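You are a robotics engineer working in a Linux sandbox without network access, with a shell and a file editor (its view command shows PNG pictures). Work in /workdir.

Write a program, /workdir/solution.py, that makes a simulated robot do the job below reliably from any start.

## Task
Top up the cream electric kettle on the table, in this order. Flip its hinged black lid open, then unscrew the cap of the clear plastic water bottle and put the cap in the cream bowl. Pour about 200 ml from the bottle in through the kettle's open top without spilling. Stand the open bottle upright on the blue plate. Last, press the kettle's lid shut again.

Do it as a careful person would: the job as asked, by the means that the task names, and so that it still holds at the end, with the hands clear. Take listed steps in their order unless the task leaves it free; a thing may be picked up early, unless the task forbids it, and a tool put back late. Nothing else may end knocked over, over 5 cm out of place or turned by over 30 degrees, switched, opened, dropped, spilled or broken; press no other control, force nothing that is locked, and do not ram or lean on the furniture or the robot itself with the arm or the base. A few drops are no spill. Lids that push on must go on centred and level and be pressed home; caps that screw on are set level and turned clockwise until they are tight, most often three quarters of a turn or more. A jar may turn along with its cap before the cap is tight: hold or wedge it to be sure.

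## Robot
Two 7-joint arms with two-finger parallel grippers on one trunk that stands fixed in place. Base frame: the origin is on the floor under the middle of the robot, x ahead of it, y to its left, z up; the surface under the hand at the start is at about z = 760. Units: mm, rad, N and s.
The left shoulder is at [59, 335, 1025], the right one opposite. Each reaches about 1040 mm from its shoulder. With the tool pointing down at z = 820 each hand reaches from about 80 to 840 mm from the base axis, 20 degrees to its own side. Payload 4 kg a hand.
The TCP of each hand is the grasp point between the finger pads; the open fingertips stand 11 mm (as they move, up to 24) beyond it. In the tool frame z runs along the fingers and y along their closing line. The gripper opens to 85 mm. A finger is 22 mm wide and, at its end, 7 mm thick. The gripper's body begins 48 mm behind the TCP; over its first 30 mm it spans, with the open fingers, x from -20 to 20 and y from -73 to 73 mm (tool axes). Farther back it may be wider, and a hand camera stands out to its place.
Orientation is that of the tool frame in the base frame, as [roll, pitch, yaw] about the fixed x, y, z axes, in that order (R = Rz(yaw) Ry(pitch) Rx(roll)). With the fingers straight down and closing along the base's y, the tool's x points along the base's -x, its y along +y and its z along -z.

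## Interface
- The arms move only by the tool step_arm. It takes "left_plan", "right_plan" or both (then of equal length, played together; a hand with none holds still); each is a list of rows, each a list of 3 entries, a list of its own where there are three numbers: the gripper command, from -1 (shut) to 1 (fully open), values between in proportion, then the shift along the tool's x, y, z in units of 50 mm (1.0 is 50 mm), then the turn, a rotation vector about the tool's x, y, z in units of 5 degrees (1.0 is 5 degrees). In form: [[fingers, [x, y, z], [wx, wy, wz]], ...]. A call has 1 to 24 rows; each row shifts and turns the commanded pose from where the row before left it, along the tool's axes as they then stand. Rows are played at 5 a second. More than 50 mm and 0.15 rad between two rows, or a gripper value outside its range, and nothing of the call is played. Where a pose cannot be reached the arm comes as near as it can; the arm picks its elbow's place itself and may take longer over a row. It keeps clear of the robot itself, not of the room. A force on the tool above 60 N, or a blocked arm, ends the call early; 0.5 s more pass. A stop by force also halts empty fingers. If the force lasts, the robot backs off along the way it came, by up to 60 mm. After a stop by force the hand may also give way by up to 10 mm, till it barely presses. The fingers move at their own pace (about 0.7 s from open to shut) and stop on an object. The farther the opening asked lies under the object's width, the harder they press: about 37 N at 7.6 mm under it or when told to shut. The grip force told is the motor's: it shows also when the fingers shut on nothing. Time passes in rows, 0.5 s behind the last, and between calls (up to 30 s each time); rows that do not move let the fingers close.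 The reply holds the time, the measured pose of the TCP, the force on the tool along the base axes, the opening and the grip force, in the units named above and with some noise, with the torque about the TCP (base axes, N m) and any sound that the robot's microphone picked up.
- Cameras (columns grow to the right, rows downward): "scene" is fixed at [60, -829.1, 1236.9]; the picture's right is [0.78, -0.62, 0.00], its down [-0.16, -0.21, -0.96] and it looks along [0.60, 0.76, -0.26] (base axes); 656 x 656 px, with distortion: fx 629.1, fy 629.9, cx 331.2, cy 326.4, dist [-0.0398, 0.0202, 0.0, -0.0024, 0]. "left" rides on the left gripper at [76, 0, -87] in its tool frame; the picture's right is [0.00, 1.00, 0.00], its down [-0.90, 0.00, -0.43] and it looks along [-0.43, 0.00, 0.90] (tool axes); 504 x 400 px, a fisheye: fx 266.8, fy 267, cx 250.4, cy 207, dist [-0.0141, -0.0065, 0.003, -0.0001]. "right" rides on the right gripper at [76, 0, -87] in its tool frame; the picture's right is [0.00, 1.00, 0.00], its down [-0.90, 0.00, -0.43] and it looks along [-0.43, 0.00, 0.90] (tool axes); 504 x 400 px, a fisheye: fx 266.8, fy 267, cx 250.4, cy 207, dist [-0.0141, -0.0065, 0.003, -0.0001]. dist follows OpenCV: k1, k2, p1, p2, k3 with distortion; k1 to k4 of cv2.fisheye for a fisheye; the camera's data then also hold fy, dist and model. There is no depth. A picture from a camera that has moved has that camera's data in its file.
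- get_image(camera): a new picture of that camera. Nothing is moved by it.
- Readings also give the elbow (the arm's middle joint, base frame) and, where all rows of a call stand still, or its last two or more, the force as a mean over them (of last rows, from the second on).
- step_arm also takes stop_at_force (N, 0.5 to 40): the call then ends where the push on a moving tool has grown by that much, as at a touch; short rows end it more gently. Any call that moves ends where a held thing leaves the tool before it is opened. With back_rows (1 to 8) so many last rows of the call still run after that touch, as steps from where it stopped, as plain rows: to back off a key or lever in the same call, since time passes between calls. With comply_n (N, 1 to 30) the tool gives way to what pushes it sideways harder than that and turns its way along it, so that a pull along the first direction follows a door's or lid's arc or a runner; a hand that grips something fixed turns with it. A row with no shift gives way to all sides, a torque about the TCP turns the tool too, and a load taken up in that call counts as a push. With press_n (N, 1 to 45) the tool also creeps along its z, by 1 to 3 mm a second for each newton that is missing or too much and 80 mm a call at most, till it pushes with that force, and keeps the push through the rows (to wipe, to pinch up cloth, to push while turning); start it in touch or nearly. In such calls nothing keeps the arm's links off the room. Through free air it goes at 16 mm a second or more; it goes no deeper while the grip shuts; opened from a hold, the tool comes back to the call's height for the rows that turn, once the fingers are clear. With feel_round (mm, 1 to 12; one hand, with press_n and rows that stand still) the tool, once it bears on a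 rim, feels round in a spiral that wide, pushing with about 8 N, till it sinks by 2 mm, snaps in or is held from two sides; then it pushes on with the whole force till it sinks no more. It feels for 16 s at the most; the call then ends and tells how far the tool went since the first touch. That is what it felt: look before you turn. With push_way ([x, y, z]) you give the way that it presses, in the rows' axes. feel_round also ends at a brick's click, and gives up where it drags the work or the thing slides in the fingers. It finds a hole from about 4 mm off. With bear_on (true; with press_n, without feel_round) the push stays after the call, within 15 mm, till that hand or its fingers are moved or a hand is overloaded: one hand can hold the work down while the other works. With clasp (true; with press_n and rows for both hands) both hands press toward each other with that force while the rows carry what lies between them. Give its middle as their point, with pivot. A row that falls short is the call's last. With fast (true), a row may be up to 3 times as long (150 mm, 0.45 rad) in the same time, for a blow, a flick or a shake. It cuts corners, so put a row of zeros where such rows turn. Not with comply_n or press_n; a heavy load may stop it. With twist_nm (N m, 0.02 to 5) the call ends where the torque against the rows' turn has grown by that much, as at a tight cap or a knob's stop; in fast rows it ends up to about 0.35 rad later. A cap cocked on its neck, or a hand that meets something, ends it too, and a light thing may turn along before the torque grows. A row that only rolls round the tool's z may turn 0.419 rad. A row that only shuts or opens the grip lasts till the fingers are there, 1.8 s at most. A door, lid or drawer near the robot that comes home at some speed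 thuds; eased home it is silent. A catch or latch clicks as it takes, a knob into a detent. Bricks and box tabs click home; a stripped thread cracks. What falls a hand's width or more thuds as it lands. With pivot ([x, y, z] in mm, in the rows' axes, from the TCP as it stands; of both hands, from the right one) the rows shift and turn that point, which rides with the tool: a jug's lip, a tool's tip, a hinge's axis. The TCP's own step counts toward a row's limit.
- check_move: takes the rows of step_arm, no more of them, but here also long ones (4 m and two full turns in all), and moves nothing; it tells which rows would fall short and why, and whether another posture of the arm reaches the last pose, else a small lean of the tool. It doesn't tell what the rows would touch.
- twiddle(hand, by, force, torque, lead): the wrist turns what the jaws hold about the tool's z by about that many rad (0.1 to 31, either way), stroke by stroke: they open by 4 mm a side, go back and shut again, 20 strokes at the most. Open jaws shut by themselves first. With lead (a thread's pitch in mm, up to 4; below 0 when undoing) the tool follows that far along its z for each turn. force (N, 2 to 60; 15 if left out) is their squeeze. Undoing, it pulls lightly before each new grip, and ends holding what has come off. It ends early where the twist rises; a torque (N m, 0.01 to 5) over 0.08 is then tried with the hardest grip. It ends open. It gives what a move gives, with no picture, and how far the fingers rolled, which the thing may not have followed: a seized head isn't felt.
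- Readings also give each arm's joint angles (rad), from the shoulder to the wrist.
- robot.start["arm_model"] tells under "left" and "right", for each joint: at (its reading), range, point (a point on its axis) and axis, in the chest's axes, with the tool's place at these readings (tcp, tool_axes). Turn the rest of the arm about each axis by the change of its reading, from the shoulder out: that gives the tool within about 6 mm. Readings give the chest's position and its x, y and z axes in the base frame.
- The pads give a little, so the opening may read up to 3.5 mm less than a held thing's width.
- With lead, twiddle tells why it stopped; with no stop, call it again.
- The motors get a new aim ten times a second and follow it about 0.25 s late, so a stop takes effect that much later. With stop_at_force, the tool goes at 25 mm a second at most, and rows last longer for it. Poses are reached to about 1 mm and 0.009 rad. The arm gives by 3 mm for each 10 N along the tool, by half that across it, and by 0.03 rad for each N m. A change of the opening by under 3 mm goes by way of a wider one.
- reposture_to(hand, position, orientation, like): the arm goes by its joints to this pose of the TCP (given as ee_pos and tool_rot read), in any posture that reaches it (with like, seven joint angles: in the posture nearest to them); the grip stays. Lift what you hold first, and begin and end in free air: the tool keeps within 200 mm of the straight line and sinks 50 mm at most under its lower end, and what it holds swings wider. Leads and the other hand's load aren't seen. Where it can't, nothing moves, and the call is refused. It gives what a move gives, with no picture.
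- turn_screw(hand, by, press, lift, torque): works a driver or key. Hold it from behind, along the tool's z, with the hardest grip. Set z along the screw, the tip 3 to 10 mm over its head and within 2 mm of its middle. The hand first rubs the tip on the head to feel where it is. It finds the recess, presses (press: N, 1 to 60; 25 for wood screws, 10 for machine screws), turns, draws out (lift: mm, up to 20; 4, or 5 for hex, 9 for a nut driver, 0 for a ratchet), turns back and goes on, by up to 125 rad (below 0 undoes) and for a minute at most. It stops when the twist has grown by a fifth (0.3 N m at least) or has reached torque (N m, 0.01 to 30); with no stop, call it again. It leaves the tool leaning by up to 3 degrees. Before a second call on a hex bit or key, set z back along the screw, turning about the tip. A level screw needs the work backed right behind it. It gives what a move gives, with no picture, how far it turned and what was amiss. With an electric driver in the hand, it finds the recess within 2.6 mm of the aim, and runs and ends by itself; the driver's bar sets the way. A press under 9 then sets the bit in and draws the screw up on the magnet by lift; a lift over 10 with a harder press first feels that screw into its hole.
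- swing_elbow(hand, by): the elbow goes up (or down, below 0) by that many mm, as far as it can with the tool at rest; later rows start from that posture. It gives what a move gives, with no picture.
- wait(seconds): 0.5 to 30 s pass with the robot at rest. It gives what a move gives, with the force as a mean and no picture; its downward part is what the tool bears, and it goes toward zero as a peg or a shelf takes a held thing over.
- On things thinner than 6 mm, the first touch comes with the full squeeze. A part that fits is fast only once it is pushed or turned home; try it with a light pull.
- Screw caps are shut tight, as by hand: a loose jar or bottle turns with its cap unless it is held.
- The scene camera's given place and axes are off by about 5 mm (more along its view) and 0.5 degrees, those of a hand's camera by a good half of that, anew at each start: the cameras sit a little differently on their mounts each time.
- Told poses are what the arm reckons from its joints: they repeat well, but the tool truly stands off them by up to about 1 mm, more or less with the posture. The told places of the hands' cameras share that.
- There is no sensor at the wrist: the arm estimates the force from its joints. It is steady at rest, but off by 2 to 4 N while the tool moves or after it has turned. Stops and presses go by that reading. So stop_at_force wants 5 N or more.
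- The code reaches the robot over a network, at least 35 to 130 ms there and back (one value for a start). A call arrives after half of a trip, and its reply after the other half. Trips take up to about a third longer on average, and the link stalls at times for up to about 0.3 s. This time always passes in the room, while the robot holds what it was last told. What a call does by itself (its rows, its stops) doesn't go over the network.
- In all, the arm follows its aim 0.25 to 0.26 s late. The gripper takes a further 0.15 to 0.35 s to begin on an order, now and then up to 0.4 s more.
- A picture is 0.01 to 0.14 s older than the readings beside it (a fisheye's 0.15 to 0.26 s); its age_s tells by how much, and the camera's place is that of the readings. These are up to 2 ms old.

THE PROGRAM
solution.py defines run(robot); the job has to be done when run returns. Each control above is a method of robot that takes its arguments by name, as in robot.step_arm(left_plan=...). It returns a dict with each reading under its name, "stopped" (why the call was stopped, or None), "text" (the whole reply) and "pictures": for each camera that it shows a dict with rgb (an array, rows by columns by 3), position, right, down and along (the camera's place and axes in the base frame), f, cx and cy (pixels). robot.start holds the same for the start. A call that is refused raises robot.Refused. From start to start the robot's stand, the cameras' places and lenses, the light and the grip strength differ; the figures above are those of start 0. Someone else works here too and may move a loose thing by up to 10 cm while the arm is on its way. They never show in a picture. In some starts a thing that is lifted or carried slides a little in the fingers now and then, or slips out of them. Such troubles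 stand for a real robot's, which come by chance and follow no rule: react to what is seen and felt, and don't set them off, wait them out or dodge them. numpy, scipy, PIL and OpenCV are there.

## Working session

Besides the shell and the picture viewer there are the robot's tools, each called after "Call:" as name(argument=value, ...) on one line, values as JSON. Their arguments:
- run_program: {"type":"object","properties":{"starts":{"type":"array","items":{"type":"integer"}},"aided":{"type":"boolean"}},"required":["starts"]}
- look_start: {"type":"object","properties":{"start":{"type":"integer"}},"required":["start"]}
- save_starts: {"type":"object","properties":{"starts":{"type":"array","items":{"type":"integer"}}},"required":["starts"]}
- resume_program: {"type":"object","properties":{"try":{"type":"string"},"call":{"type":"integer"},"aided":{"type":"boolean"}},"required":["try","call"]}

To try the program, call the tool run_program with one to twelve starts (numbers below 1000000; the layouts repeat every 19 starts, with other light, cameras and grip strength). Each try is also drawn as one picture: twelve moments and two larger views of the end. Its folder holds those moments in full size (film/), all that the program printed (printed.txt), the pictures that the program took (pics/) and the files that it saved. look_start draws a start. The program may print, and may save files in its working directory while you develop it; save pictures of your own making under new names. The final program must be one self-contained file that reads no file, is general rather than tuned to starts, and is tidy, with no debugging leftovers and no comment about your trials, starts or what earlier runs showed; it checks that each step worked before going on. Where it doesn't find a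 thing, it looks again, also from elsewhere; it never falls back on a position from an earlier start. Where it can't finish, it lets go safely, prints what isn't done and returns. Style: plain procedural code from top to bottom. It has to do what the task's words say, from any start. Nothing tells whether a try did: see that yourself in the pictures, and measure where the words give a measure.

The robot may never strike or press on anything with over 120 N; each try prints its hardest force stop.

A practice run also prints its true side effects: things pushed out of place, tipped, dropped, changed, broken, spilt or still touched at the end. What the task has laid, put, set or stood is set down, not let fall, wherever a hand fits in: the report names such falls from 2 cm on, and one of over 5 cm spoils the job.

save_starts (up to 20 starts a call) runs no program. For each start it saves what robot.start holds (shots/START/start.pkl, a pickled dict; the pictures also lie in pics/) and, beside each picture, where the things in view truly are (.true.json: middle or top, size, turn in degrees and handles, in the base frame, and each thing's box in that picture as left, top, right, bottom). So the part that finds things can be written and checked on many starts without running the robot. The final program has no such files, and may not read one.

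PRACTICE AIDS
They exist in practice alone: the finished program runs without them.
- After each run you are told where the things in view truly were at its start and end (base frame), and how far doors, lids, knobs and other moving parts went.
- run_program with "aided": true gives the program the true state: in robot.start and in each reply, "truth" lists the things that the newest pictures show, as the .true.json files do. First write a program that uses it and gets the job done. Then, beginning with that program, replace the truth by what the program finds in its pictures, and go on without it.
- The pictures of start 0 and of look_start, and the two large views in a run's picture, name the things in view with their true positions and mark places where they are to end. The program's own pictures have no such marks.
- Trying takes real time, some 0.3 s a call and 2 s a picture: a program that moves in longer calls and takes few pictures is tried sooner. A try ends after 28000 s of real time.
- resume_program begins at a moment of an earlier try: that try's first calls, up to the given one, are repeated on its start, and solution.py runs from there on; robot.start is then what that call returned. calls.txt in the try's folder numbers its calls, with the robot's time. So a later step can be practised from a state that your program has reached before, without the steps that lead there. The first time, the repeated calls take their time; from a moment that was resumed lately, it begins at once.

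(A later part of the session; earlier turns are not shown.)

View /workdir/pics/m0.png

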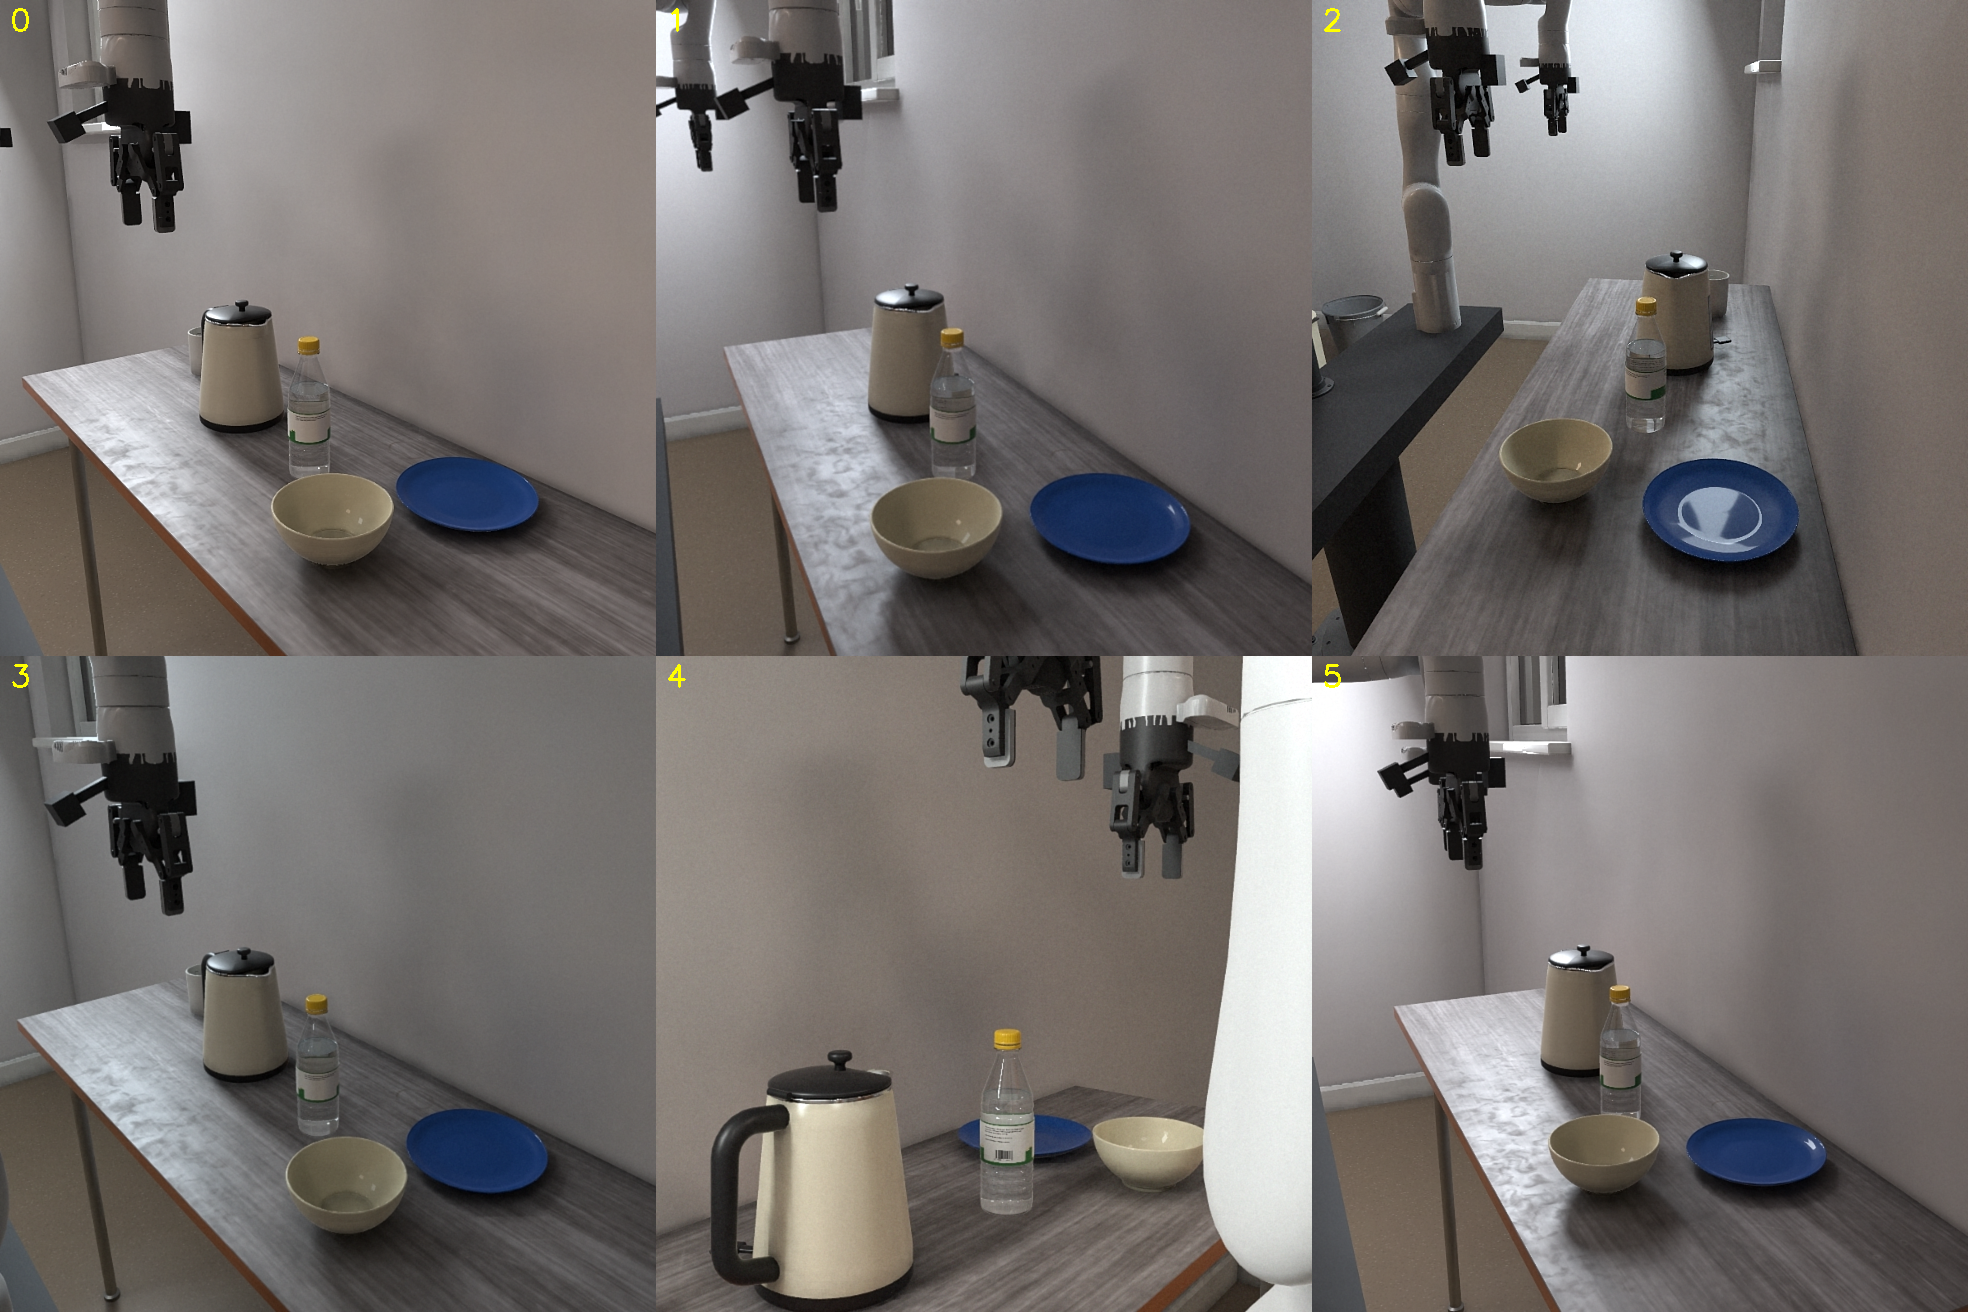

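View /workdir/pics/m6.png

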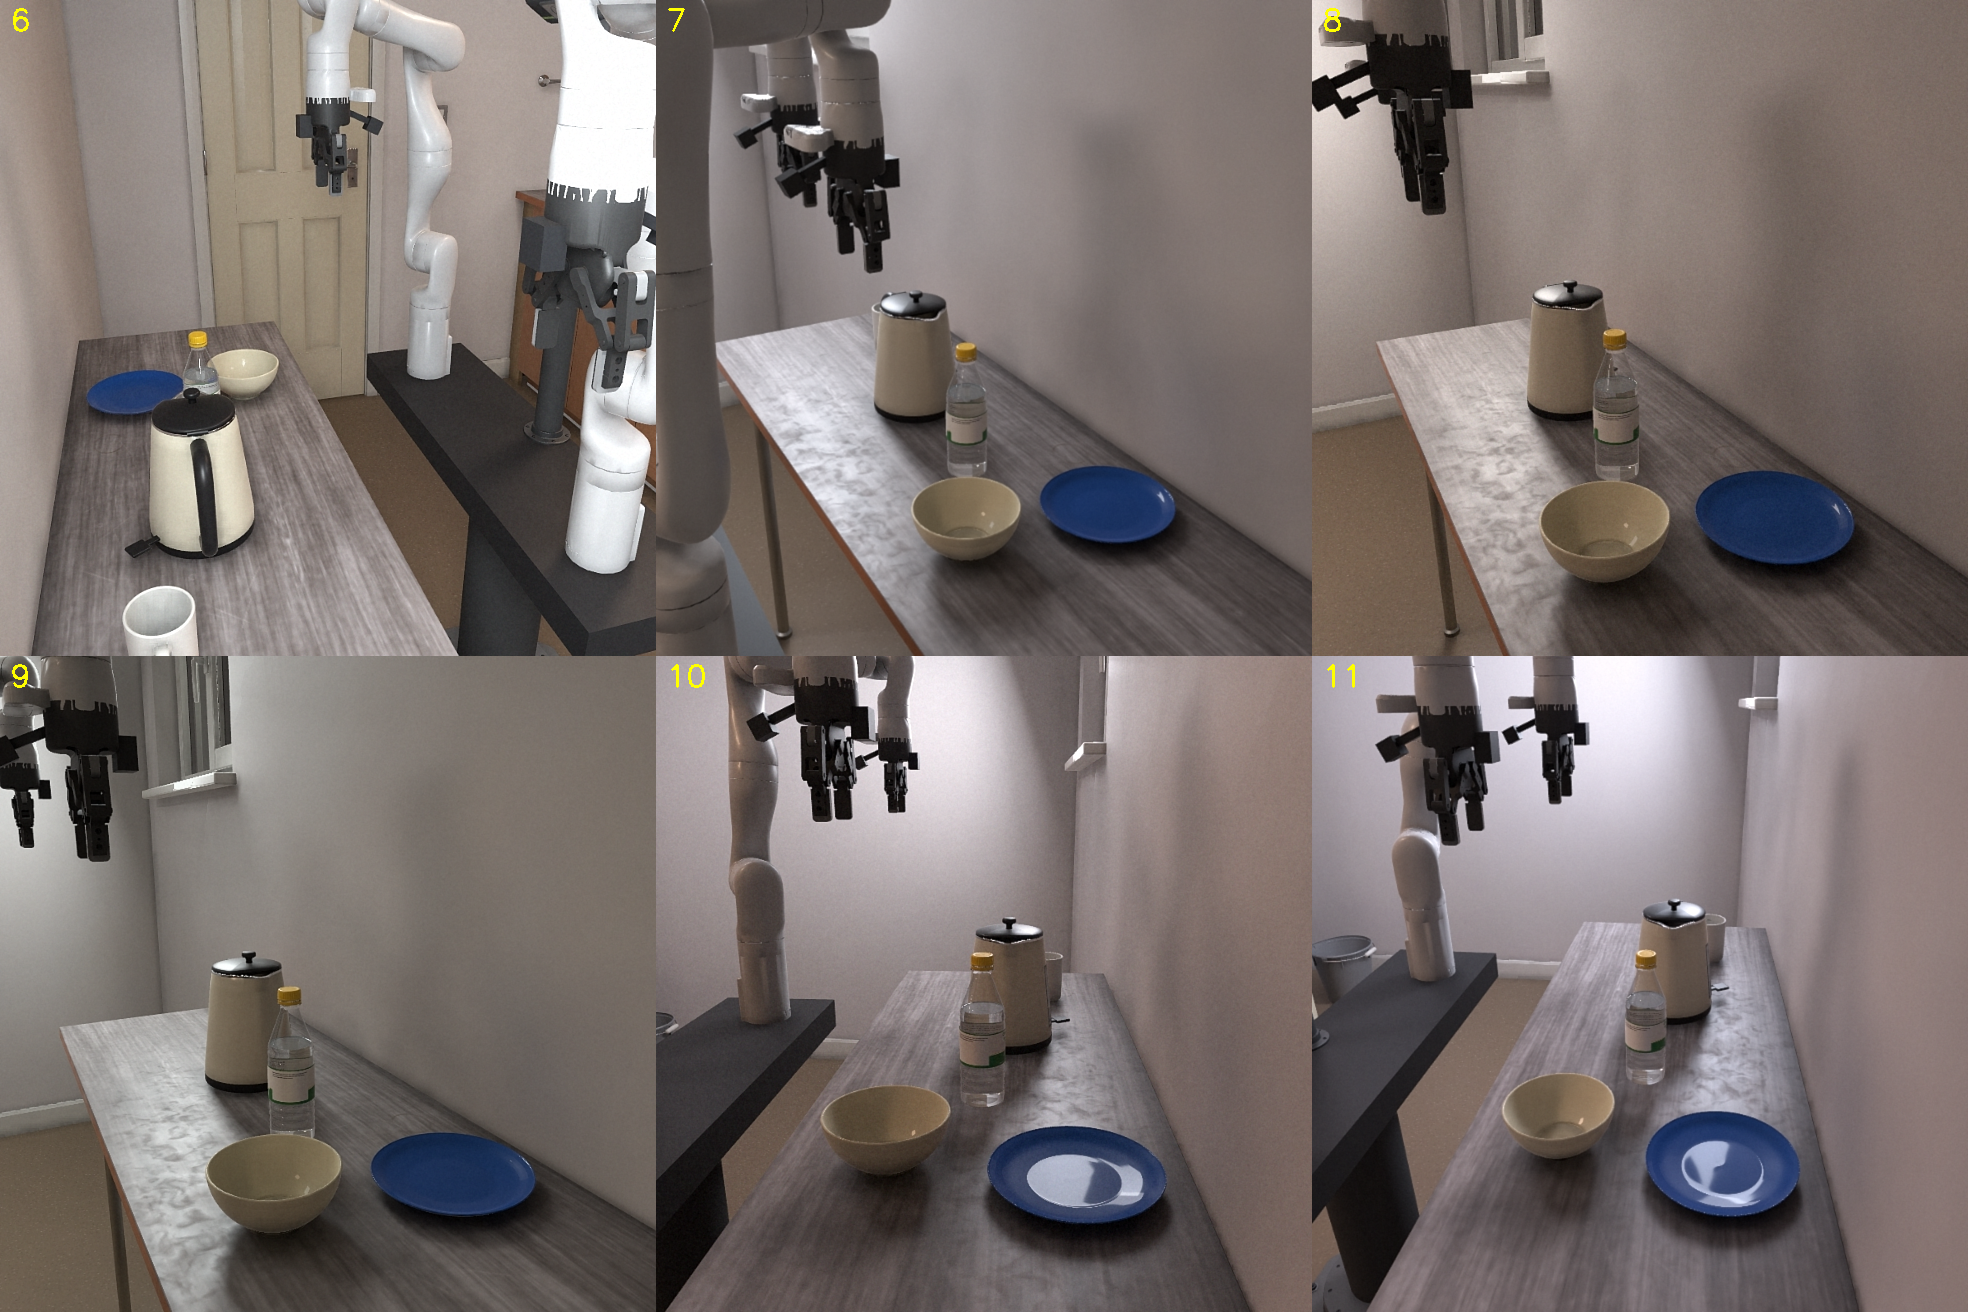

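View /workdir/pics/m12.png

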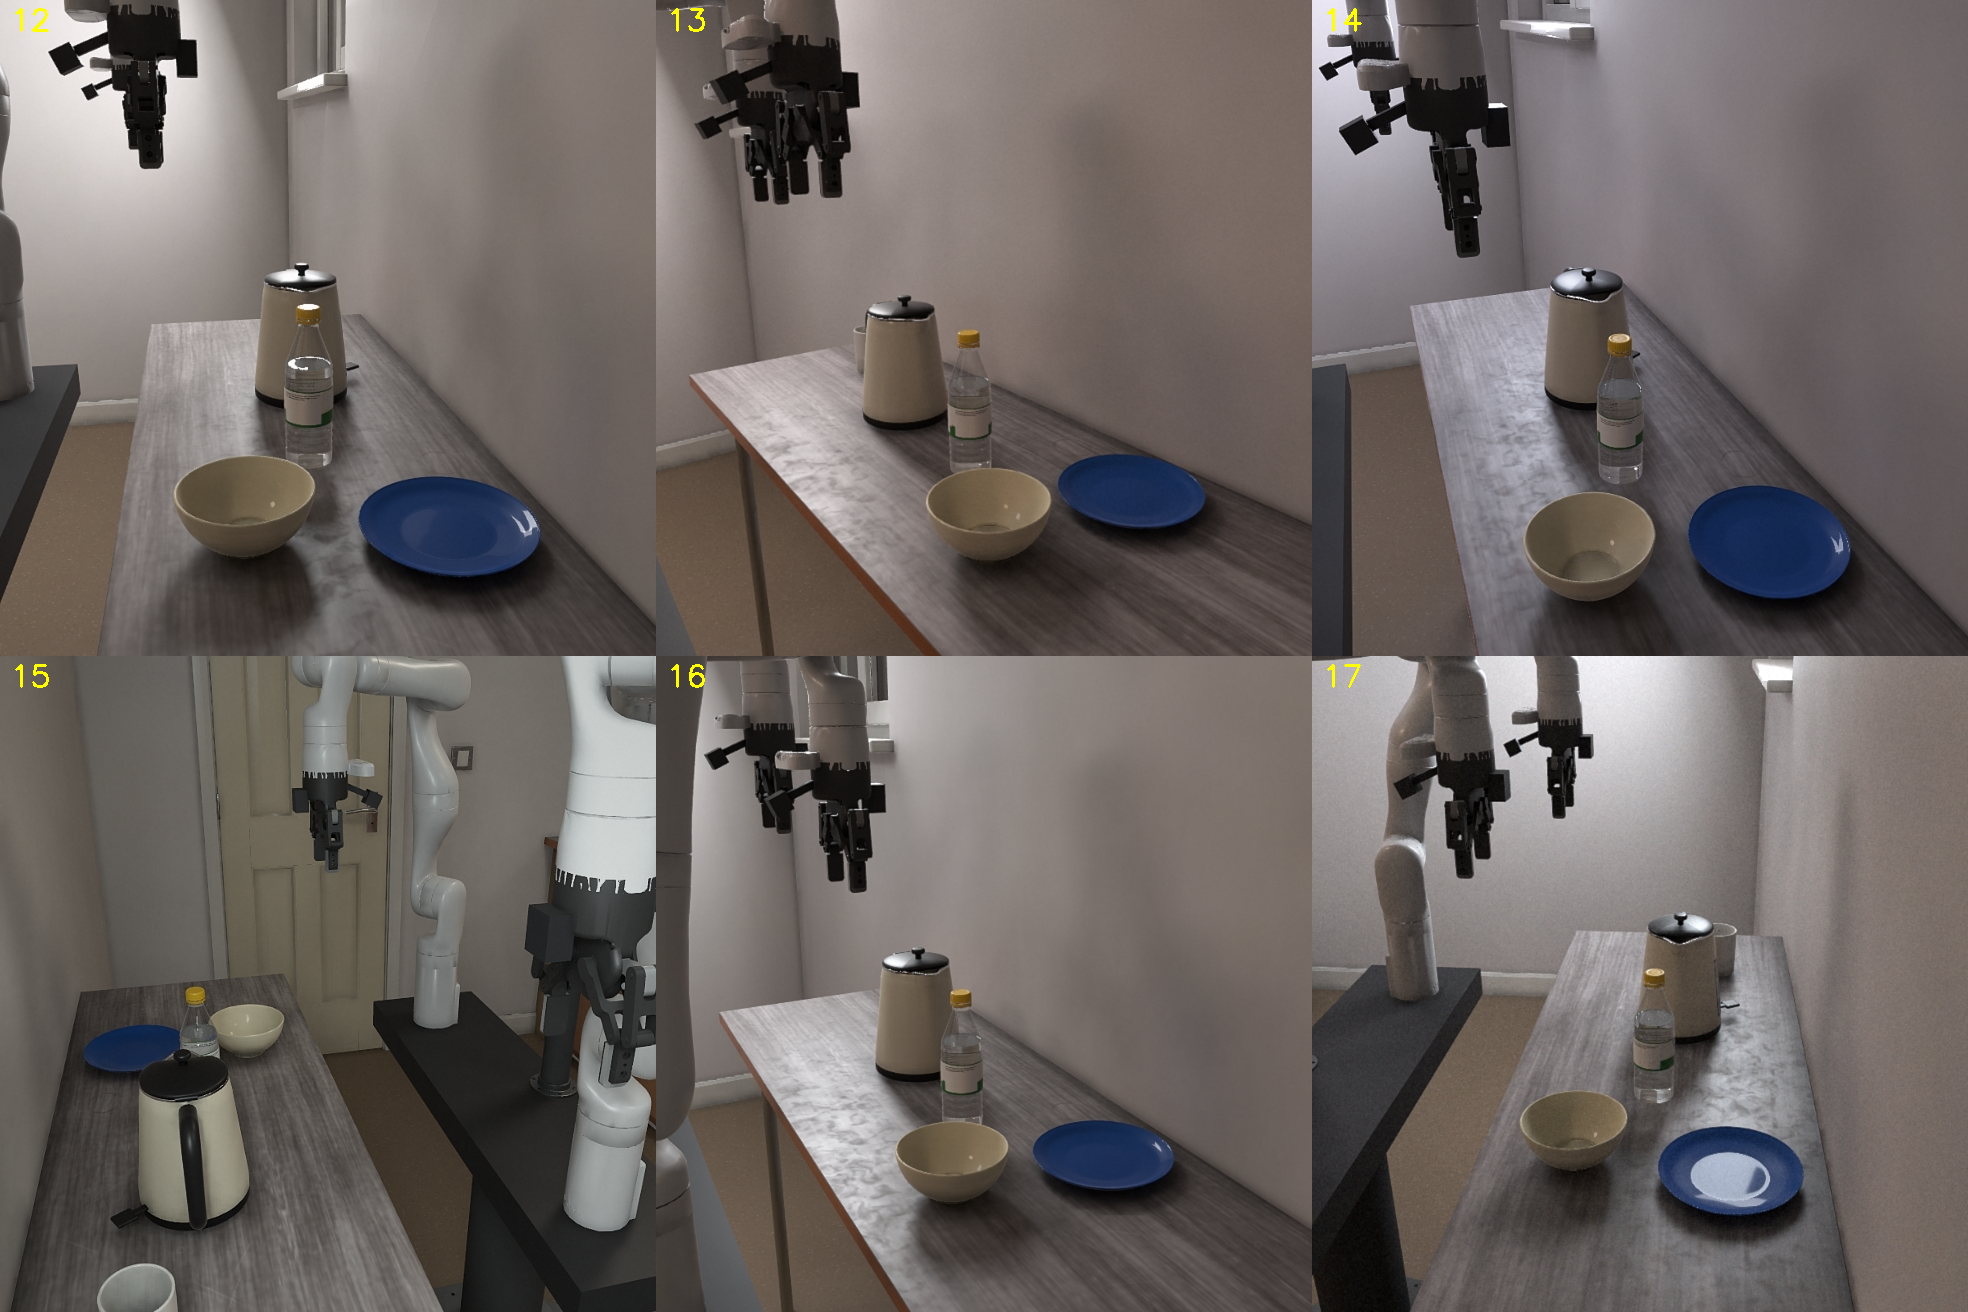

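```bash
cd /workdir; python3 -c "
import json
for i in range(19):
    T={}
    for c in ['scene','left','right']:
        for t in json.load(open(f'shots/{i}/pics/000_{c}.true.json'))['things']: T[t['name']]=t
    print('--',i)
    for n in sorted(T):
        t=T[n]
        print('  ',n,*[ (k,v) if k in ('yaw','pivot','axis','handles','shut_open') else v for k,v in t.items() if k not in ('name','box','tilt','moves','now')])
" | sed 's/\.0//g'
```

```text
-- 0
   cereal bowl [490, -300, 794] [150, 148, 68] ('yaw', 90) [760, 828]
   electric kettle [620, 162, 858] [219, 156, 196] ('yaw', 90) [760, 956] ('handles', [[620, 255, 873]])
   electric kettle lid [619, 134, 959] ('handles', [[620, 117, 982]]) ('axis', [-1, 0, 0]) ('pivot', [620, 192, 959]) ('shut_open', [0, 82])
   lid [590, -120, 970] [32, 32, 13] ('yaw', 90) [963, 976]
   side plate [710, -330, 770] [200, 197, 20] ('yaw', 90) [760, 780]
   water bottle [590, -120, 866] [64, 64, 213] ('yaw', 90) [760, 973]
-- 1
   cereal bowl [440, -250, 794] [150, 148, 68] ('yaw', 90) [760, 828]
   electric kettle [570, 211, 858] [219, 156, 196] ('yaw', 90) [760, 956] ('handles', [[570, 305, 873]])
   electric kettle lid [569, 183, 959] ('handles', [[570, 167, 982]]) ('axis', [-1, 0, 0]) ('pivot', [570, 242, 959]) ('shut_open', [0, 82])
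   lid [540, -70, 970] [32, 32, 13] ('yaw', 90) [963, 976]
   side plate [660, -280, 770] [200, 197, 20] ('yaw', 90) [760, 780]
   water bottle [540, -70, 866] [64, 64, 213] ('yaw', 90) [760, 973]
-- 2
   cereal bowl [490, -250, 794] [150, 148, 68] ('yaw', 90) [760, 828]
   electric kettle [620, 211, 858] [219, 156, 196] ('yaw', 90) [760, 956] ('handles', [[620, 305, 873]])
   electric kettle lid [619, 183, 959] ('handles', [[620, 167, 982]]) ('axis', [-1, 0, 0]) ('pivot', [620, 242, 959]) ('shut_open', [0, 82])
   lid [590, -70, 970] [32, 32, 13] ('yaw', 90) [963, 976]
   side plate [710, -280, 770] [200, 197, 20] ('yaw', 90) [760, 780]
   water bottle [590, -70, 866] [64, 64, 213] ('yaw', 90) [760, 973]
-- 3
   cereal bowl [490, -300, 794] [150, 148, 68] ('yaw', 90) [760, 828]
   electric kettle [620, 162, 858] [219, 156, 196] ('yaw', 90) [760, 956] ('handles', [[620, 255, 873]])
   electric kettle lid [619, 134, 959] ('handles', [[620, 117, 982]]) ('axis', [-1, 0, 0]) ('pivot', [620, 192, 959]) ('shut_open', [0, 82])
   lid [590, -120, 970] [32, 32, 13] ('yaw', 90) [963, 976]
   side plate [710, -330, 770] [200, 197, 20] ('yaw', 90) [760, 780]
   water bottle [590, -120, 866] [64, 64, 213] ('yaw', 90) [760, 973]
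-- 4
   cereal bowl [440, -250, 794] [150, 148, 68] ('yaw', 90) [760, 828]
   electric kettle [570, 211, 858] [219, 156, 196] ('yaw', 90) [760, 956] ('handles', [[570, 305, 873]])
   electric kettle lid [569, 183, 959] ('handles', [[570, 167, 982]]) ('axis', [-1, 0, 0]) ('pivot', [570, 242, 959]) ('shut_open', [0, 82])
   lid [540, -70, 970] [32, 32, 13] ('yaw', 90) [963, 976]
   side plate [660, -280, 770] [200, 197, 20] ('yaw', 90) [760, 780]
   water bottle [540, -70, 866] [64, 64, 213] ('yaw', 90) [760, 973]
-- 5
   cereal bowl [490, -250, 794] [150, 148, 68] ('yaw', 90) [760, 828]
   electric kettle [620, 211, 858] [219, 156, 196] ('yaw', 90) [760, 956] ('handles', [[620, 305, 873]])
   electric kettle lid [619, 183, 959] ('handles', [[620, 167, 982]]) ('axis', [-1, 0, 0]) ('pivot', [620, 242, 959]) ('shut_open', [0, 82])
   lid [590, -70, 970] [32, 32, 13] ('yaw', 90) [963, 976]
   side plate [710, -280, 770] [200, 197, 20] ('yaw', 90) [760, 780]
   water bottle [590, -70, 866] [64, 64, 213] ('yaw', 90) [760, 973]
-- 6
   electric kettle [620, 161, 858] [219, 156, 196] ('yaw', 90) [760, 956] ('handles', [[620, 255, 873]])
   electric kettle lid [619, 133, 959] ('handles', [[620, 117, 982]]) ('axis', [-1, 0, 0]) ('pivot', [620, 192, 959]) ('shut_open', [0, 82])
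   lid [590, -120, 970] [32, 32, 13] ('yaw', 90) [963, 976]
   side plate [710, -330, 770] [200, 197, 20] ('yaw', 90) [760, 780]
   water bottle [590, -120, 866] [64, 64, 213] ('yaw', 90) [760, 973]
-- 7
   cereal bowl [440, -250, 794] [150, 148, 68] ('yaw', 90) [760, 828]
   electric kettle [570, 211, 858] [219, 156, 196] ('yaw', 90) [760, 956] ('handles', [[570, 305, 873]])
   electric kettle lid [569, 183, 959] ('handles', [[570, 167, 982]]) ('axis', [-1, 0, 0]) ('pivot', [570, 242, 959]) ('shut_open', [0, 82])
   lid [540, -70, 970] [32, 32, 13] ('yaw', 90) [963, 976]
   side plate [660, -280, 770] [200, 197, 20] ('yaw', 90) [760, 780]
   water bottle [540, -70, 866] [64, 64, 213] ('yaw', 90) [760, 973]
-- 8
   cereal bowl [490, -250, 794] [150, 148, 68] ('yaw', 90) [760, 828]
   electric kettle [620, 211, 858] [219, 156, 196] ('yaw', 90) [760, 956] ('handles', [[620, 305, 873]])
   electric kettle lid [619, 183, 959] ('handles', [[620, 167, 982]]) ('axis', [-1, 0, 0]) ('pivot', [620, 242, 959]) ('shut_open', [0, 82])
   lid [590, -70, 970] [32, 32, 13] ('yaw', 90) [963, 976]
   side plate [710, -280, 770] [200, 197, 20] ('yaw', 90) [760, 780]
   water bottle [590, -70, 866] [64, 64, 213] ('yaw', 90) [760, 973]
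-- 9
   cereal bowl [490, -300, 794] [150, 148, 68] ('yaw', 90) [760, 828]
   electric kettle [620, 162, 858] [219, 156, 196] ('yaw', 90) [760, 956] ('handles', [[620, 255, 873]])
   electric kettle lid [619, 134, 959] ('handles', [[620, 117, 982]]) ('axis', [-1, 0, 0]) ('pivot', [620, 192, 959]) ('shut_open', [0, 82])
   lid [590, -120, 970] [32, 32, 13] ('yaw', 90) [963, 976]
   side plate [710, -330, 770] [200, 197, 20] ('yaw', 90) [760, 780]
   water bottle [590, -120, 866] [64, 64, 213] ('yaw', 90) [760, 973]
-- 10
   cereal bowl [440, -250, 794] [150, 148, 68] ('yaw', 90) [760, 828]
   electric kettle [570, 211, 858] [219, 156, 196] ('yaw', 90) [760, 956] ('handles', [[570, 305, 873]])
   electric kettle lid [569, 183, 959] ('handles', [[570, 167, 982]]) ('axis', [-1, 0, 0]) ('pivot', [570, 242, 959]) ('shut_open', [0, 82])
   lid [540, -70, 970] [32, 32, 13] ('yaw', 90) [963, 976]
   side plate [660, -280, 770] [200, 197, 20] ('yaw', 90) [760, 780]
   water bottle [540, -70, 866] [64, 64, 213] ('yaw', 90) [760, 973]
-- 11
   cereal bowl [490, -250, 794] [150, 148, 68] ('yaw', 90) [760, 828]
   electric kettle [620, 211, 858] [219, 156, 196] ('yaw', 90) [760, 956] ('handles', [[620, 305, 873]])
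   electric kettle lid [619, 183, 959] ('handles', [[620, 167, 982]]) ('axis', [-1, 0, 0]) ('pivot', [620, 242, 959]) ('shut_open', [0, 82])
   lid [590, -70, 970] [32, 32, 13] ('yaw', 90) [963, 976]
   side plate [710, -280, 770] [200, 197, 20] ('yaw', 90) [760, 780]
   water bottle [590, -70, 866] [64, 64, 213] ('yaw', 90) [760, 973]
-- 12
   cereal bowl [440, -250, 794] [150, 148, 68] ('yaw', 90) [760, 828]
   electric kettle [570, 211, 858] [219, 156, 196] ('yaw', 90) [760, 956] ('handles', [[570, 305, 873]])
   electric kettle lid [569, 183, 959] ('handles', [[570, 167, 982]]) ('axis', [-1, 0, 0]) ('pivot', [570, 242, 959]) ('shut_open', [0, 82])
   lid [540, -70, 970] [32, 32, 13] ('yaw', 90) [963, 976]
   side plate [660, -280, 770] [200, 197, 20] ('yaw', 90) [760, 780]
   water bottle [540, -70, 866] [64, 64, 213] ('yaw', 90) [760, 973]
-- 13
   cereal bowl [490, -250, 794] [150, 148, 68] ('yaw', 90) [760, 828]
   electric kettle [620, 211, 858] [219, 156, 196] ('yaw', 90) [760, 956] ('handles', [[620, 305, 873]])
   electric kettle lid [619, 183, 959] ('handles', [[620, 167, 982]]) ('axis', [-1, 0, 0]) ('pivot', [620, 242, 959]) ('shut_open', [0, 82])
   lid [590, -70, 970] [32, 32, 13] ('yaw', 90) [963, 976]
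   side plate [710, -280, 770] [200, 197, 20] ('yaw', 90) [760, 780]
   water bottle [590, -70, 866] [64, 64, 213] ('yaw', 90) [760, 973]
-- 14
   cereal bowl [440, -250, 794] [150, 148, 68] ('yaw', 90) [760, 828]
   electric kettle [570, 212, 858] [219, 156, 196] ('yaw', 90) [760, 956] ('handles', [[570, 305, 873]])
   electric kettle lid [569, 184, 959] ('handles', [[570, 167, 982]]) ('axis', [-1, 0, 0]) ('pivot', [570, 242, 959]) ('shut_open', [0, 82])
   lid [540, -70, 970] [32, 32, 13] ('yaw', 90) [963, 976]
   side plate [660, -280, 770] [200, 197, 20] ('yaw', 90) [760, 780]
   water bottle [540, -70, 866] [64, 64, 213] ('yaw', 90) [760, 973]
-- 15
   cereal bowl [490, -250, 794] [150, 148, 68] ('yaw', 90) [760, 828]
   electric kettle [620, 212, 858] [219, 156, 196] ('yaw', 90) [760, 956] ('handles', [[620, 305, 873]])
   electric kettle lid [619, 184, 959] ('handles', [[620, 167, 982]]) ('axis', [-1, 0, 0]) ('pivot', [620, 242, 959]) ('shut_open', [0, 82])
   lid [590, -70, 970] [32, 32, 13] ('yaw', 90) [963, 976]
   side plate [710, -280, 770] [200, 197, 20] ('yaw', 90) [760, 780]
   water bottle [590, -70, 866] [64, 64, 213] ('yaw', 90) [760, 973]
-- 16
   cereal bowl [440, -250, 794] [150, 148, 68] ('yaw', 90) [760, 828]
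   electric kettle [570, 211, 858] [219, 156, 196] ('yaw', 90) [760, 956] ('handles', [[570, 305, 873]])
   electric kettle lid [569, 183, 959] ('handles', [[570, 167, 982]]) ('axis', [-1, 0, 0]) ('pivot', [570, 242, 959]) ('shut_open', [0, 82])
   lid [540, -70, 970] [32, 32, 13] ('yaw', 90) [963, 976]
   side plate [660, -280, 770] [200, 197, 20] ('yaw', 90) [760, 780]
   water bottle [540, -70, 866] [64, 64, 213] ('yaw', 90) [760, 973]
-- 17
   cereal bowl [490, -250, 794] [150, 148, 68] ('yaw', 90) [760, 828]
   electric kettle [620, 212, 858] [219, 156, 196] ('yaw', 90) [760, 956] ('handles', [[620, 305, 873]])
   electric kettle lid [619, 184, 959] ('handles', [[620, 167, 982]]) ('axis', [-1, 0, 0]) ('pivot', [620, 242, 959]) ('shut_open', [0, 82])
   lid [590, -70, 970] [32, 32, 13] ('yaw', 90) [963, 976]
   side plate [710, -280, 770] [200, 197, 20] ('yaw', 90) [760, 780]
   water bottle [590, -70, 866] [64, 64, 213] ('yaw', 90) [760, 973]
-- 18
   cereal bowl [490, -250, 794] [150, 148, 68] ('yaw', 90) [760, 828]
   electric kettle [620, 211, 858] [219, 156, 196] ('yaw', 90) [760, 956] ('handles', [[620, 305, 873]])
   electric kettle lid [619, 183, 959] ('handles', [[620, 167, 982]]) ('axis', [-1, 0, 0]) ('pivot', [620, 242, 959]) ('shut_open', [0, 82])
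   lid [590, -70, 970] [32, 32, 13] ('yaw', 90) [963, 976]
   side plate [710, -280, 770] [200, 197, 20] ('yaw', 90) [760, 780]
   water bottle [590, -70, 866] [64, 64, 213] ('yaw', 90) [760, 973]
```

```bash
mkdir -p /workdir/dev; cd /workdir; cat > dev/base.py <<'EOF'
import numpy as np, cv2, pickle, time
from scipy.spatial.transform import Rotation as Rot
np.set_printoptions(precision=3,suppress=True,linewidth=200)
X,Y,Z=np.eye(3)
S={}
def rot(axis,deg): return Rot.from_rotvec(np.asarray(axis,float)*np.radians(deg)).as_matrix()
def unit(v): v=np.asarray(v,float); return v/np.linalg.norm(v)
def frame(z,xh):
    z=unit(z); y=unit(np.cross(z,xh)); return np.column_stack([np.cross(y,z),y,z])
def side(az,pitch): # tool pointing along azimuth, pitched down, camera up
    return rot(Z,az)@rot(Y,pitch)@frame(X,Z)
def init(robot):
    S['robot']=robot; S['r']=robot.start; S['grip']={h:(1.0 if robot.start[h+'_finger_gap']>80 else -1.0) for h in('left','right')}
def pose(h,r=None):
    r=r or S['r']; return np.array(r[h+'_ee_pos'],float),Rot.from_euler('xyz',r[h+'_tool_rot']).as_matrix()
def call(name,**k):
    r=getattr(S['robot'],name)(**k)
    if 'left_ee_pos' in r: S['r']=r
    return r
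def rows_for(p,R,path,g,mm=45,deg=8):
    rows=[]
    for q,Q in path:
        q=np.asarray(q,float)
        w=Rot.from_matrix(R.T@Q).as_rotvec()
        n=max(1,int(np.ceil(max(np.linalg.norm(q-p)/mm,np.degrees(np.linalg.norm(w))/deg))))
        d=(q-p)/n
        for i in range(n):
            Ri=R@Rot.from_rotvec(w*i/n).as_matrix()
            rows.append([g,(Ri.T@d/50).tolist(),(np.degrees(w/n)/5).tolist()])
        p,R=q,Q
    return rows
def follow(h,path,mm=45,deg=8,**k):
    p,R=pose(h); rows=rows_for(p,R,path,S['grip'][h],mm,deg)
    for i in range(0,len(rows),24):
        r=call('step_arm',**{h+'_plan':rows[i:i+24]},**k)
        if r['stopped']: break
    p,R=pose(h)
    print('%s t=%.1f'%(h,r['t']),'pos',p,'err',p-path[-1][0],'ang %.2f'%np.degrees(Rot.from_matrix(R.T@path[-1][1]).magnitude()),'F',r[h+'_wrist_force'],'T',r[h+'_wrist_torque'],'gap',r[h+'_finger_gap'],r[h+'_grip_force'],'q',r[h+'_joint angles'],r['stopped'],extra(r))
    return r
def extra(r):
    return [l for l in r['text'].split('\n') if not l.startswith(('left_','right_','t:','chest'))]
def move(h,p,R=None,**k): return follow(h,[(np.asarray(p,float),pose(h)[1] if R is None else R)],**k)
def grip(h,g,n=1):
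    S['grip'][h]=g
    r=call('step_arm',**{h+'_plan':[[g,[0,0,0],[0,0,0]]]*n})
    print(h,'grip',g,'gap',r[h+'_finger_gap'],r[h+'_grip_force'],'F',r[h+'_wrist_force'],r['stopped'],extra(r)); return r
def gapcmd(mm): return float(np.clip(mm/42.5-1,-1,1))
def shot(cam,name=None):
    r=S['robot'].get_image(camera=cam); p=r['pictures'][cam]
    if name:
        pickle.dump(dict(pic=p,truth=r.get('truth'),r={k:v for k,v in S['r'].items() if k not in('pictures',)}),open(name+'.pkl','wb'))
    S['truth']=r.get('truth')
    return p
def truth(name,r=None):
    for t in (r or S['robot'].start)['truth']:
        if t['name']==name: return t
# kinematics
def fk(m,q,chest=np.array([0,0,1024.7])):
    R=np.eye(3);t=np.zeros(3);pts=[];axs=[]
    for i in range(7):
        a=np.array(m['axis'][i]);p=np.array(m['point'][i])
        pts.append(R@p+t+chest);axs.append(R@a)
        Ri=Rot.from_rotvec(a/np.linalg.norm(a)*(q[i]-m['at'][i])).as_matrix()
        t=t+R@(p-Ri@p);R=R@Ri
    return R@np.array(m['tcp'])+t+chest,R@np.array(m['tool_axes']).T,np.array(pts),np.array(axs)
def ik(m,p,Q,q0,it=60):
    q=np.array(q0,float);lo,hi=np.array(m['range']).T
    for _ in range(it):
        t,R,pts,ax=fk(m,q)
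        e=np.r_[(p-t)/300,Rot.from_matrix(Q@R.T).as_rotvec()]
        if np.linalg.norm(e)<1e-3:break
        J=np.vstack([np.cross(ax,t-pts).T/300,ax.T])
        dq=J.T@np.linalg.solve(J@J.T+1e-3*np.eye(6),e)
        q=np.clip(q+dq*min(1,0.3/np.abs(dq).max()),lo,hi)
    return q,np.linalg.norm(e)
EOF
cat > solution.py <<'EOF'
import os,sys
def run(robot):
    print(os.getcwd(), os.listdir('.'), os.path.exists('/workdir/dev/base.py'), sys.version)
    print([a for a in dir(robot) if not a.startswith('_')])
    print(robot.start.get('truth'))
    r=robot.get_image(camera='left'); print(r.keys(), r['text'])
    r=robot.step_arm(left_plan=[[1,[0,0,0.2],[0,0,0]]]); print(r.keys(), r['text'], list(r['pictures']))
    r=robot.wait(seconds=1); print(r['text'])
    r=robot.check_move(left_plan=[[1,[-20,0,0.2],[0,0,0]]]); print(r.keys(), r['text'])
EOF
python3 -c "
import cv2,pickle,numpy as np
a=pickle.load(open('shots/4/start.pkl','rb'))['pictures']['scene']['rgb'][350:656,40:400,::-1]
cv2.imwrite('pics/z.png',cv2.resize(a,None,fx=4,fy=4,interpolation=cv2.INTER_CUBIC))"
```

```text
(no output)
```

Call:
run_program(starts=[0], aided=true)

```text
start 0: the program ran to its end; ended at 3 s after 4 calls; force stops 0; side effects: none; picture: runs/002_start0/film.png
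truly, at the start (base frame, mm): electric kettle lid middle [619.0, 134.0, 959.0], turned to -0.0 degrees (shut 0.0, open 82.0); water bottle middle [590.0, -120.0, 866.0], turned 90.0 degrees; electric kettle middle [620.0, 162.0, 858.0], turned 90.0 degrees; side plate middle [710.0, -330.0, 770.0], turned 90.0 degrees; lid middle [590.0, -120.0, 970.0], turned 90.0 degrees; cereal bowl middle [490.0, -300.0, 794.0], turned 90.0 degrees
truly, at the end (base frame, mm): electric kettle lid middle [619.0, 134.0, 959.0], turned to -0.0 degrees (shut 0.0, open 82.0); water bottle middle [590.0, -120.0, 866.0], turned 90.0 degrees; electric kettle middle [620.0, 162.0, 858.0], turned 90.0 degrees; side plate middle [710.0, -330.0, 770.0], turned 90.0 degrees; lid middle [590.0, -120.0, 970.0], turned 90.0 degrees; cereal bowl middle [490.0, -300.0, 794.0], turned 90.0 degrees
truly, parts that move: electric kettle lid turns from 0 (shut) to 82 (open) degrees: -0 at the start, -0 to -0 on the way, -0 at the end
, 'tilt': 0, 'foot_top_z': [963.0, 976.0]}, {'name': 'cereal bowl', 'centre': [490.0, -300.0, 794.0], 'size': [150.0, 148.0, 68.0], 'yaw': 90.0, 'tilt': 0, 'foot_top_z': [760.0, 828.0]}]
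dict_keys(['stopped', 'text', 'taken', 'truth', 'pictures']) taken
dict_keys(['stopped', 'text', 't', 'left_ee_pos', 'left_tool_rot', 'left_wrist_force', 'left_wrist_torque', 'left_finger_gap', 'left_grip_force', 'left_joint angles', 'left_elbow', 'right_ee_pos', 'right_tool_rot', 'right_wrist_force', 'right_wrist_torque', 'right_finger_gap', 'right_grip_force', 'right_joint angles', 'right_elbow', "left joints allow a turn about the tool's z of", 'chest position', 'chest axes', 'truth', 'pictures']) t: 0.9
left_ee_pos: [319.9, 564.5, 1156.7]
left_tool_rot: [3.141, 0.0, -3.141]
left_wrist_force: [1.3, -0.1, -0.8]
left_wrist_torque: [0.17, 0.04, 0.02]
left_finger_gap: 85.2
left_grip_force: 0.1
left_joint angles: [-0.234, 0.084, 0.567, 1.429, -0.045, 1.642, -2.346]
left_elbow: [96.2, 344.9, 1444.1]
right_ee_pos: [354.4, -126.4, 1166.2]
right_tool_rot: [-3.142, 0.002, 3.141]
right_wrist_force: [0.0, 0.4, 0.5]
right_wrist_torque: [-0.08, 0.0, -0.02]
right_finger_gap: 85.2
right_grip_force: 0.0
right_joint angles: [0.567, 0.108, -0.042, 1.358, 0.005, 1.674, 2.534]
right_elbow: [101.0, -309.9, 1442.9]
left joints allow a turn about the tool's z of: [5.411, -0.698]
chest position: [-0.0, -0.0, 1024.7]
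chest axes: [[1.0, 0.0, 0.0], [0.0, 1.0, 0.0], [0.0, 0.0, 1.0]] []
t: 2.5
left_ee_pos: [319.9, 564.5, 1156.5]
left_tool_rot: [3.141, 0.0, -3.141]
left_wrist_force: [2.0, -0.2, -0.4]
left_mean force: [1.63, -0.06, -0.61]
left_wrist_torque: [0.12, 0.26, 0.01]
left_finger_gap: 85.2
left_grip_force: 0.1
left_joint angles: [-0.232, 0.082, 0.567, 1.429, -0.045, 1.641, -2.346]
left_elbow: [96.2, 344.9, 1444.1]
right_ee_pos: [354.4, -126.4, 1166.1]
right_tool_rot: [-3.14, 0.002, 3.141]
right_wrist_force: [0.1, 0.7, 0.4]
right_mean force: [-0.04, 0.38, 0.26]
right_wrist_torque: [-0.13, 0.02, -0.03]
right_finger_gap: 85.2
right_grip_force: 0.0
right_joint angles: [0.567, 0.108, -0.042, 1.358, 0.005, 1.674, 2.534]
right_elbow: [101.0, -309.9, 1442.9]
chest position: [-0.0, -0.0, 1024.7]
chest axes: [[1.0, 0.0, 0.0], [0.0, 1.0, 0.0], [0.0, 0.0, 1.0]]
dict_keys(['stopped', 'text', 'left hand would fall short', 'truth', 'pictures']) left hand would fall short: row 1 (row 1: joint 6 at its end (1 is at the shoulder); short by 726.0 mm and 0.0 rad; no clear posture reaches the last pose from here)
```

View /workdir/pics/z.png

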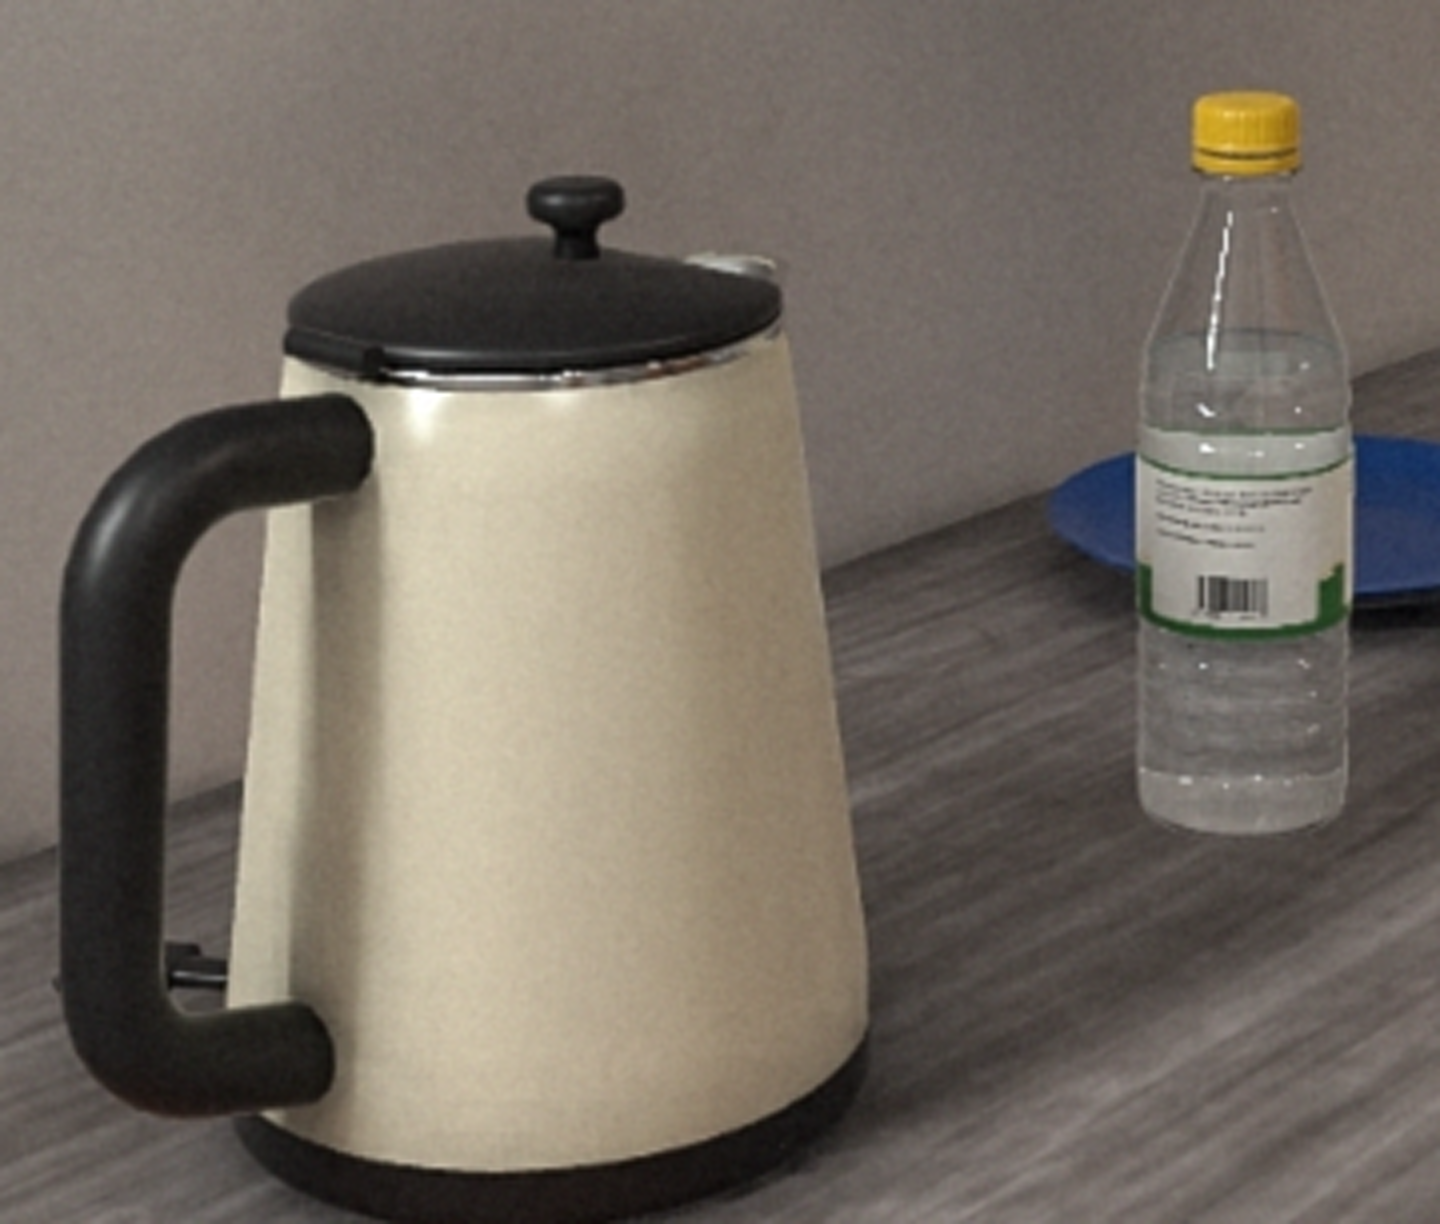

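```bash
cd /workdir; ls -R runs/002_start0 | head -40; head -c 900 runs/002_start0/printed.txt; echo; cat runs/002_start0/calls.txt
```

```text
runs/002_start0:
calls.txt
film
film.png
pics
printed.txt
solution.py

runs/002_start0/film:
00_0s.png
01_0s.png
02_0s.png
03_0s.png
04_0s.png
05_0s.png
06_3s.png
07_3s.png
08_3s.png
09_3s.png
10_3s.png
11_3s.png

runs/002_start0/pics:
000_left.json
000_left.png
000_right.json
000_right.png
000_scene.json
000_scene.png
001_left.json
001_left.png
/workdir/runs/002_start0 ['.link', 'solution.py', 'printed.txt', 'pics'] True 3.13.15 (main, Aug  5 2026, 12:25:43) [GCC 15.3.0]
['Refused', 'start']
[{'name': 'electric kettle lid', 'centre': [619.0, 134.0, 959.0], 'handles': [[620.0, 117.0, 982.0]], 'moves': 'turns', 'axis': [-1.0, 0.0, 0.0], 'pivot': [620.0, 192.0, 959.0], 'now': -0.0, 'shut_open': [0.0, 82.0]}, {'name': 'water bottle', 'centre': [590.0, -120.0, 866.0], 'size': [64.0, 64.0, 213.0], 'yaw': 90.0, 'tilt': 0, 'foot_top_z': [760.0, 973.0]}, {'name': 'electric kettle', 'centre': [620.0, 162.0, 858.0], 'size': [219.0, 156.0, 196.0], 'yaw': 90.0, 'tilt': 0, 'foot_top_z': [760.0, 956.0], 'handles': [[620.0, 255.0, 873.0]]}, {'name': 'side plate', 'centre': [710.0, -330.0, 770.0], 'size': [200.0, 197.0, 20.0], 'yaw': 90.0, 'tilt': 0, 'foot_top_z': [760.0, 780.0]}, {'name': 'lid', 'centre': [590.0, -120.0, 970.0], 'size': [32.0,
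1 0.2 s get_image
2 0.9 s step_arm
3 2.5 s wait
4 2.6 s check_move
```

```bash
cd /workdir; cat > solution.py <<'EOF'
import sys; sys.path.insert(0,'/workdir/dev')
from base import *
def run(robot):
    init(robot)
    lid=truth('electric kettle lid'); K=np.array(lid['handles'][0]); H=np.array(lid['pivot']); A=np.array(lid['axis'])
    D=frame(-Z,-X)
    move('right',[520,-250,1130],D); robot.wait(seconds=0.5); shot('right','r_over')
    move('left',[560,200,1166],D); shot('left','l_over')
    R=frame(-Z,Y)
    move('left',K+[0,0,110],R); shot('left','l_k110')
    grip('left',gapcmd(45))
    move('left',K+[0,0,50],R); shot('left','l_k50')
    move('left',K+[0,0,14],R,mm=10); shot('left','l_k14'); shot('scene','s_k14')
    grip('left',gapcmd(14),2); shot('left','l_kg'); shot('scene','s_kg')
    p0,R0=pose('left')
    for a in [2,4,6,8,10,15,20,30,40,50,60,70,76,80]:
        Q=rot(A,a)
        r=follow('left',[(H+Q@(p0-H),Q@R0)],deg=3)
        shot('scene') if a in(10,40,80) else None
        if a in (10,40,80): print(a,[t['now'] for t in S['truth'] if 'now' in t])
        if r['stopped']: break
    shot('left','l_open')
    grip('left',gapcmd(45),2)
    p,R=pose('left'); move('left',p-R[:,2]*60)
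    shot('left','l_open2');shot('scene','s_open2')
    robot.wait(seconds=5)
    shot('scene'); print(S['truth'])
EOF
```

```text
(no output)
```

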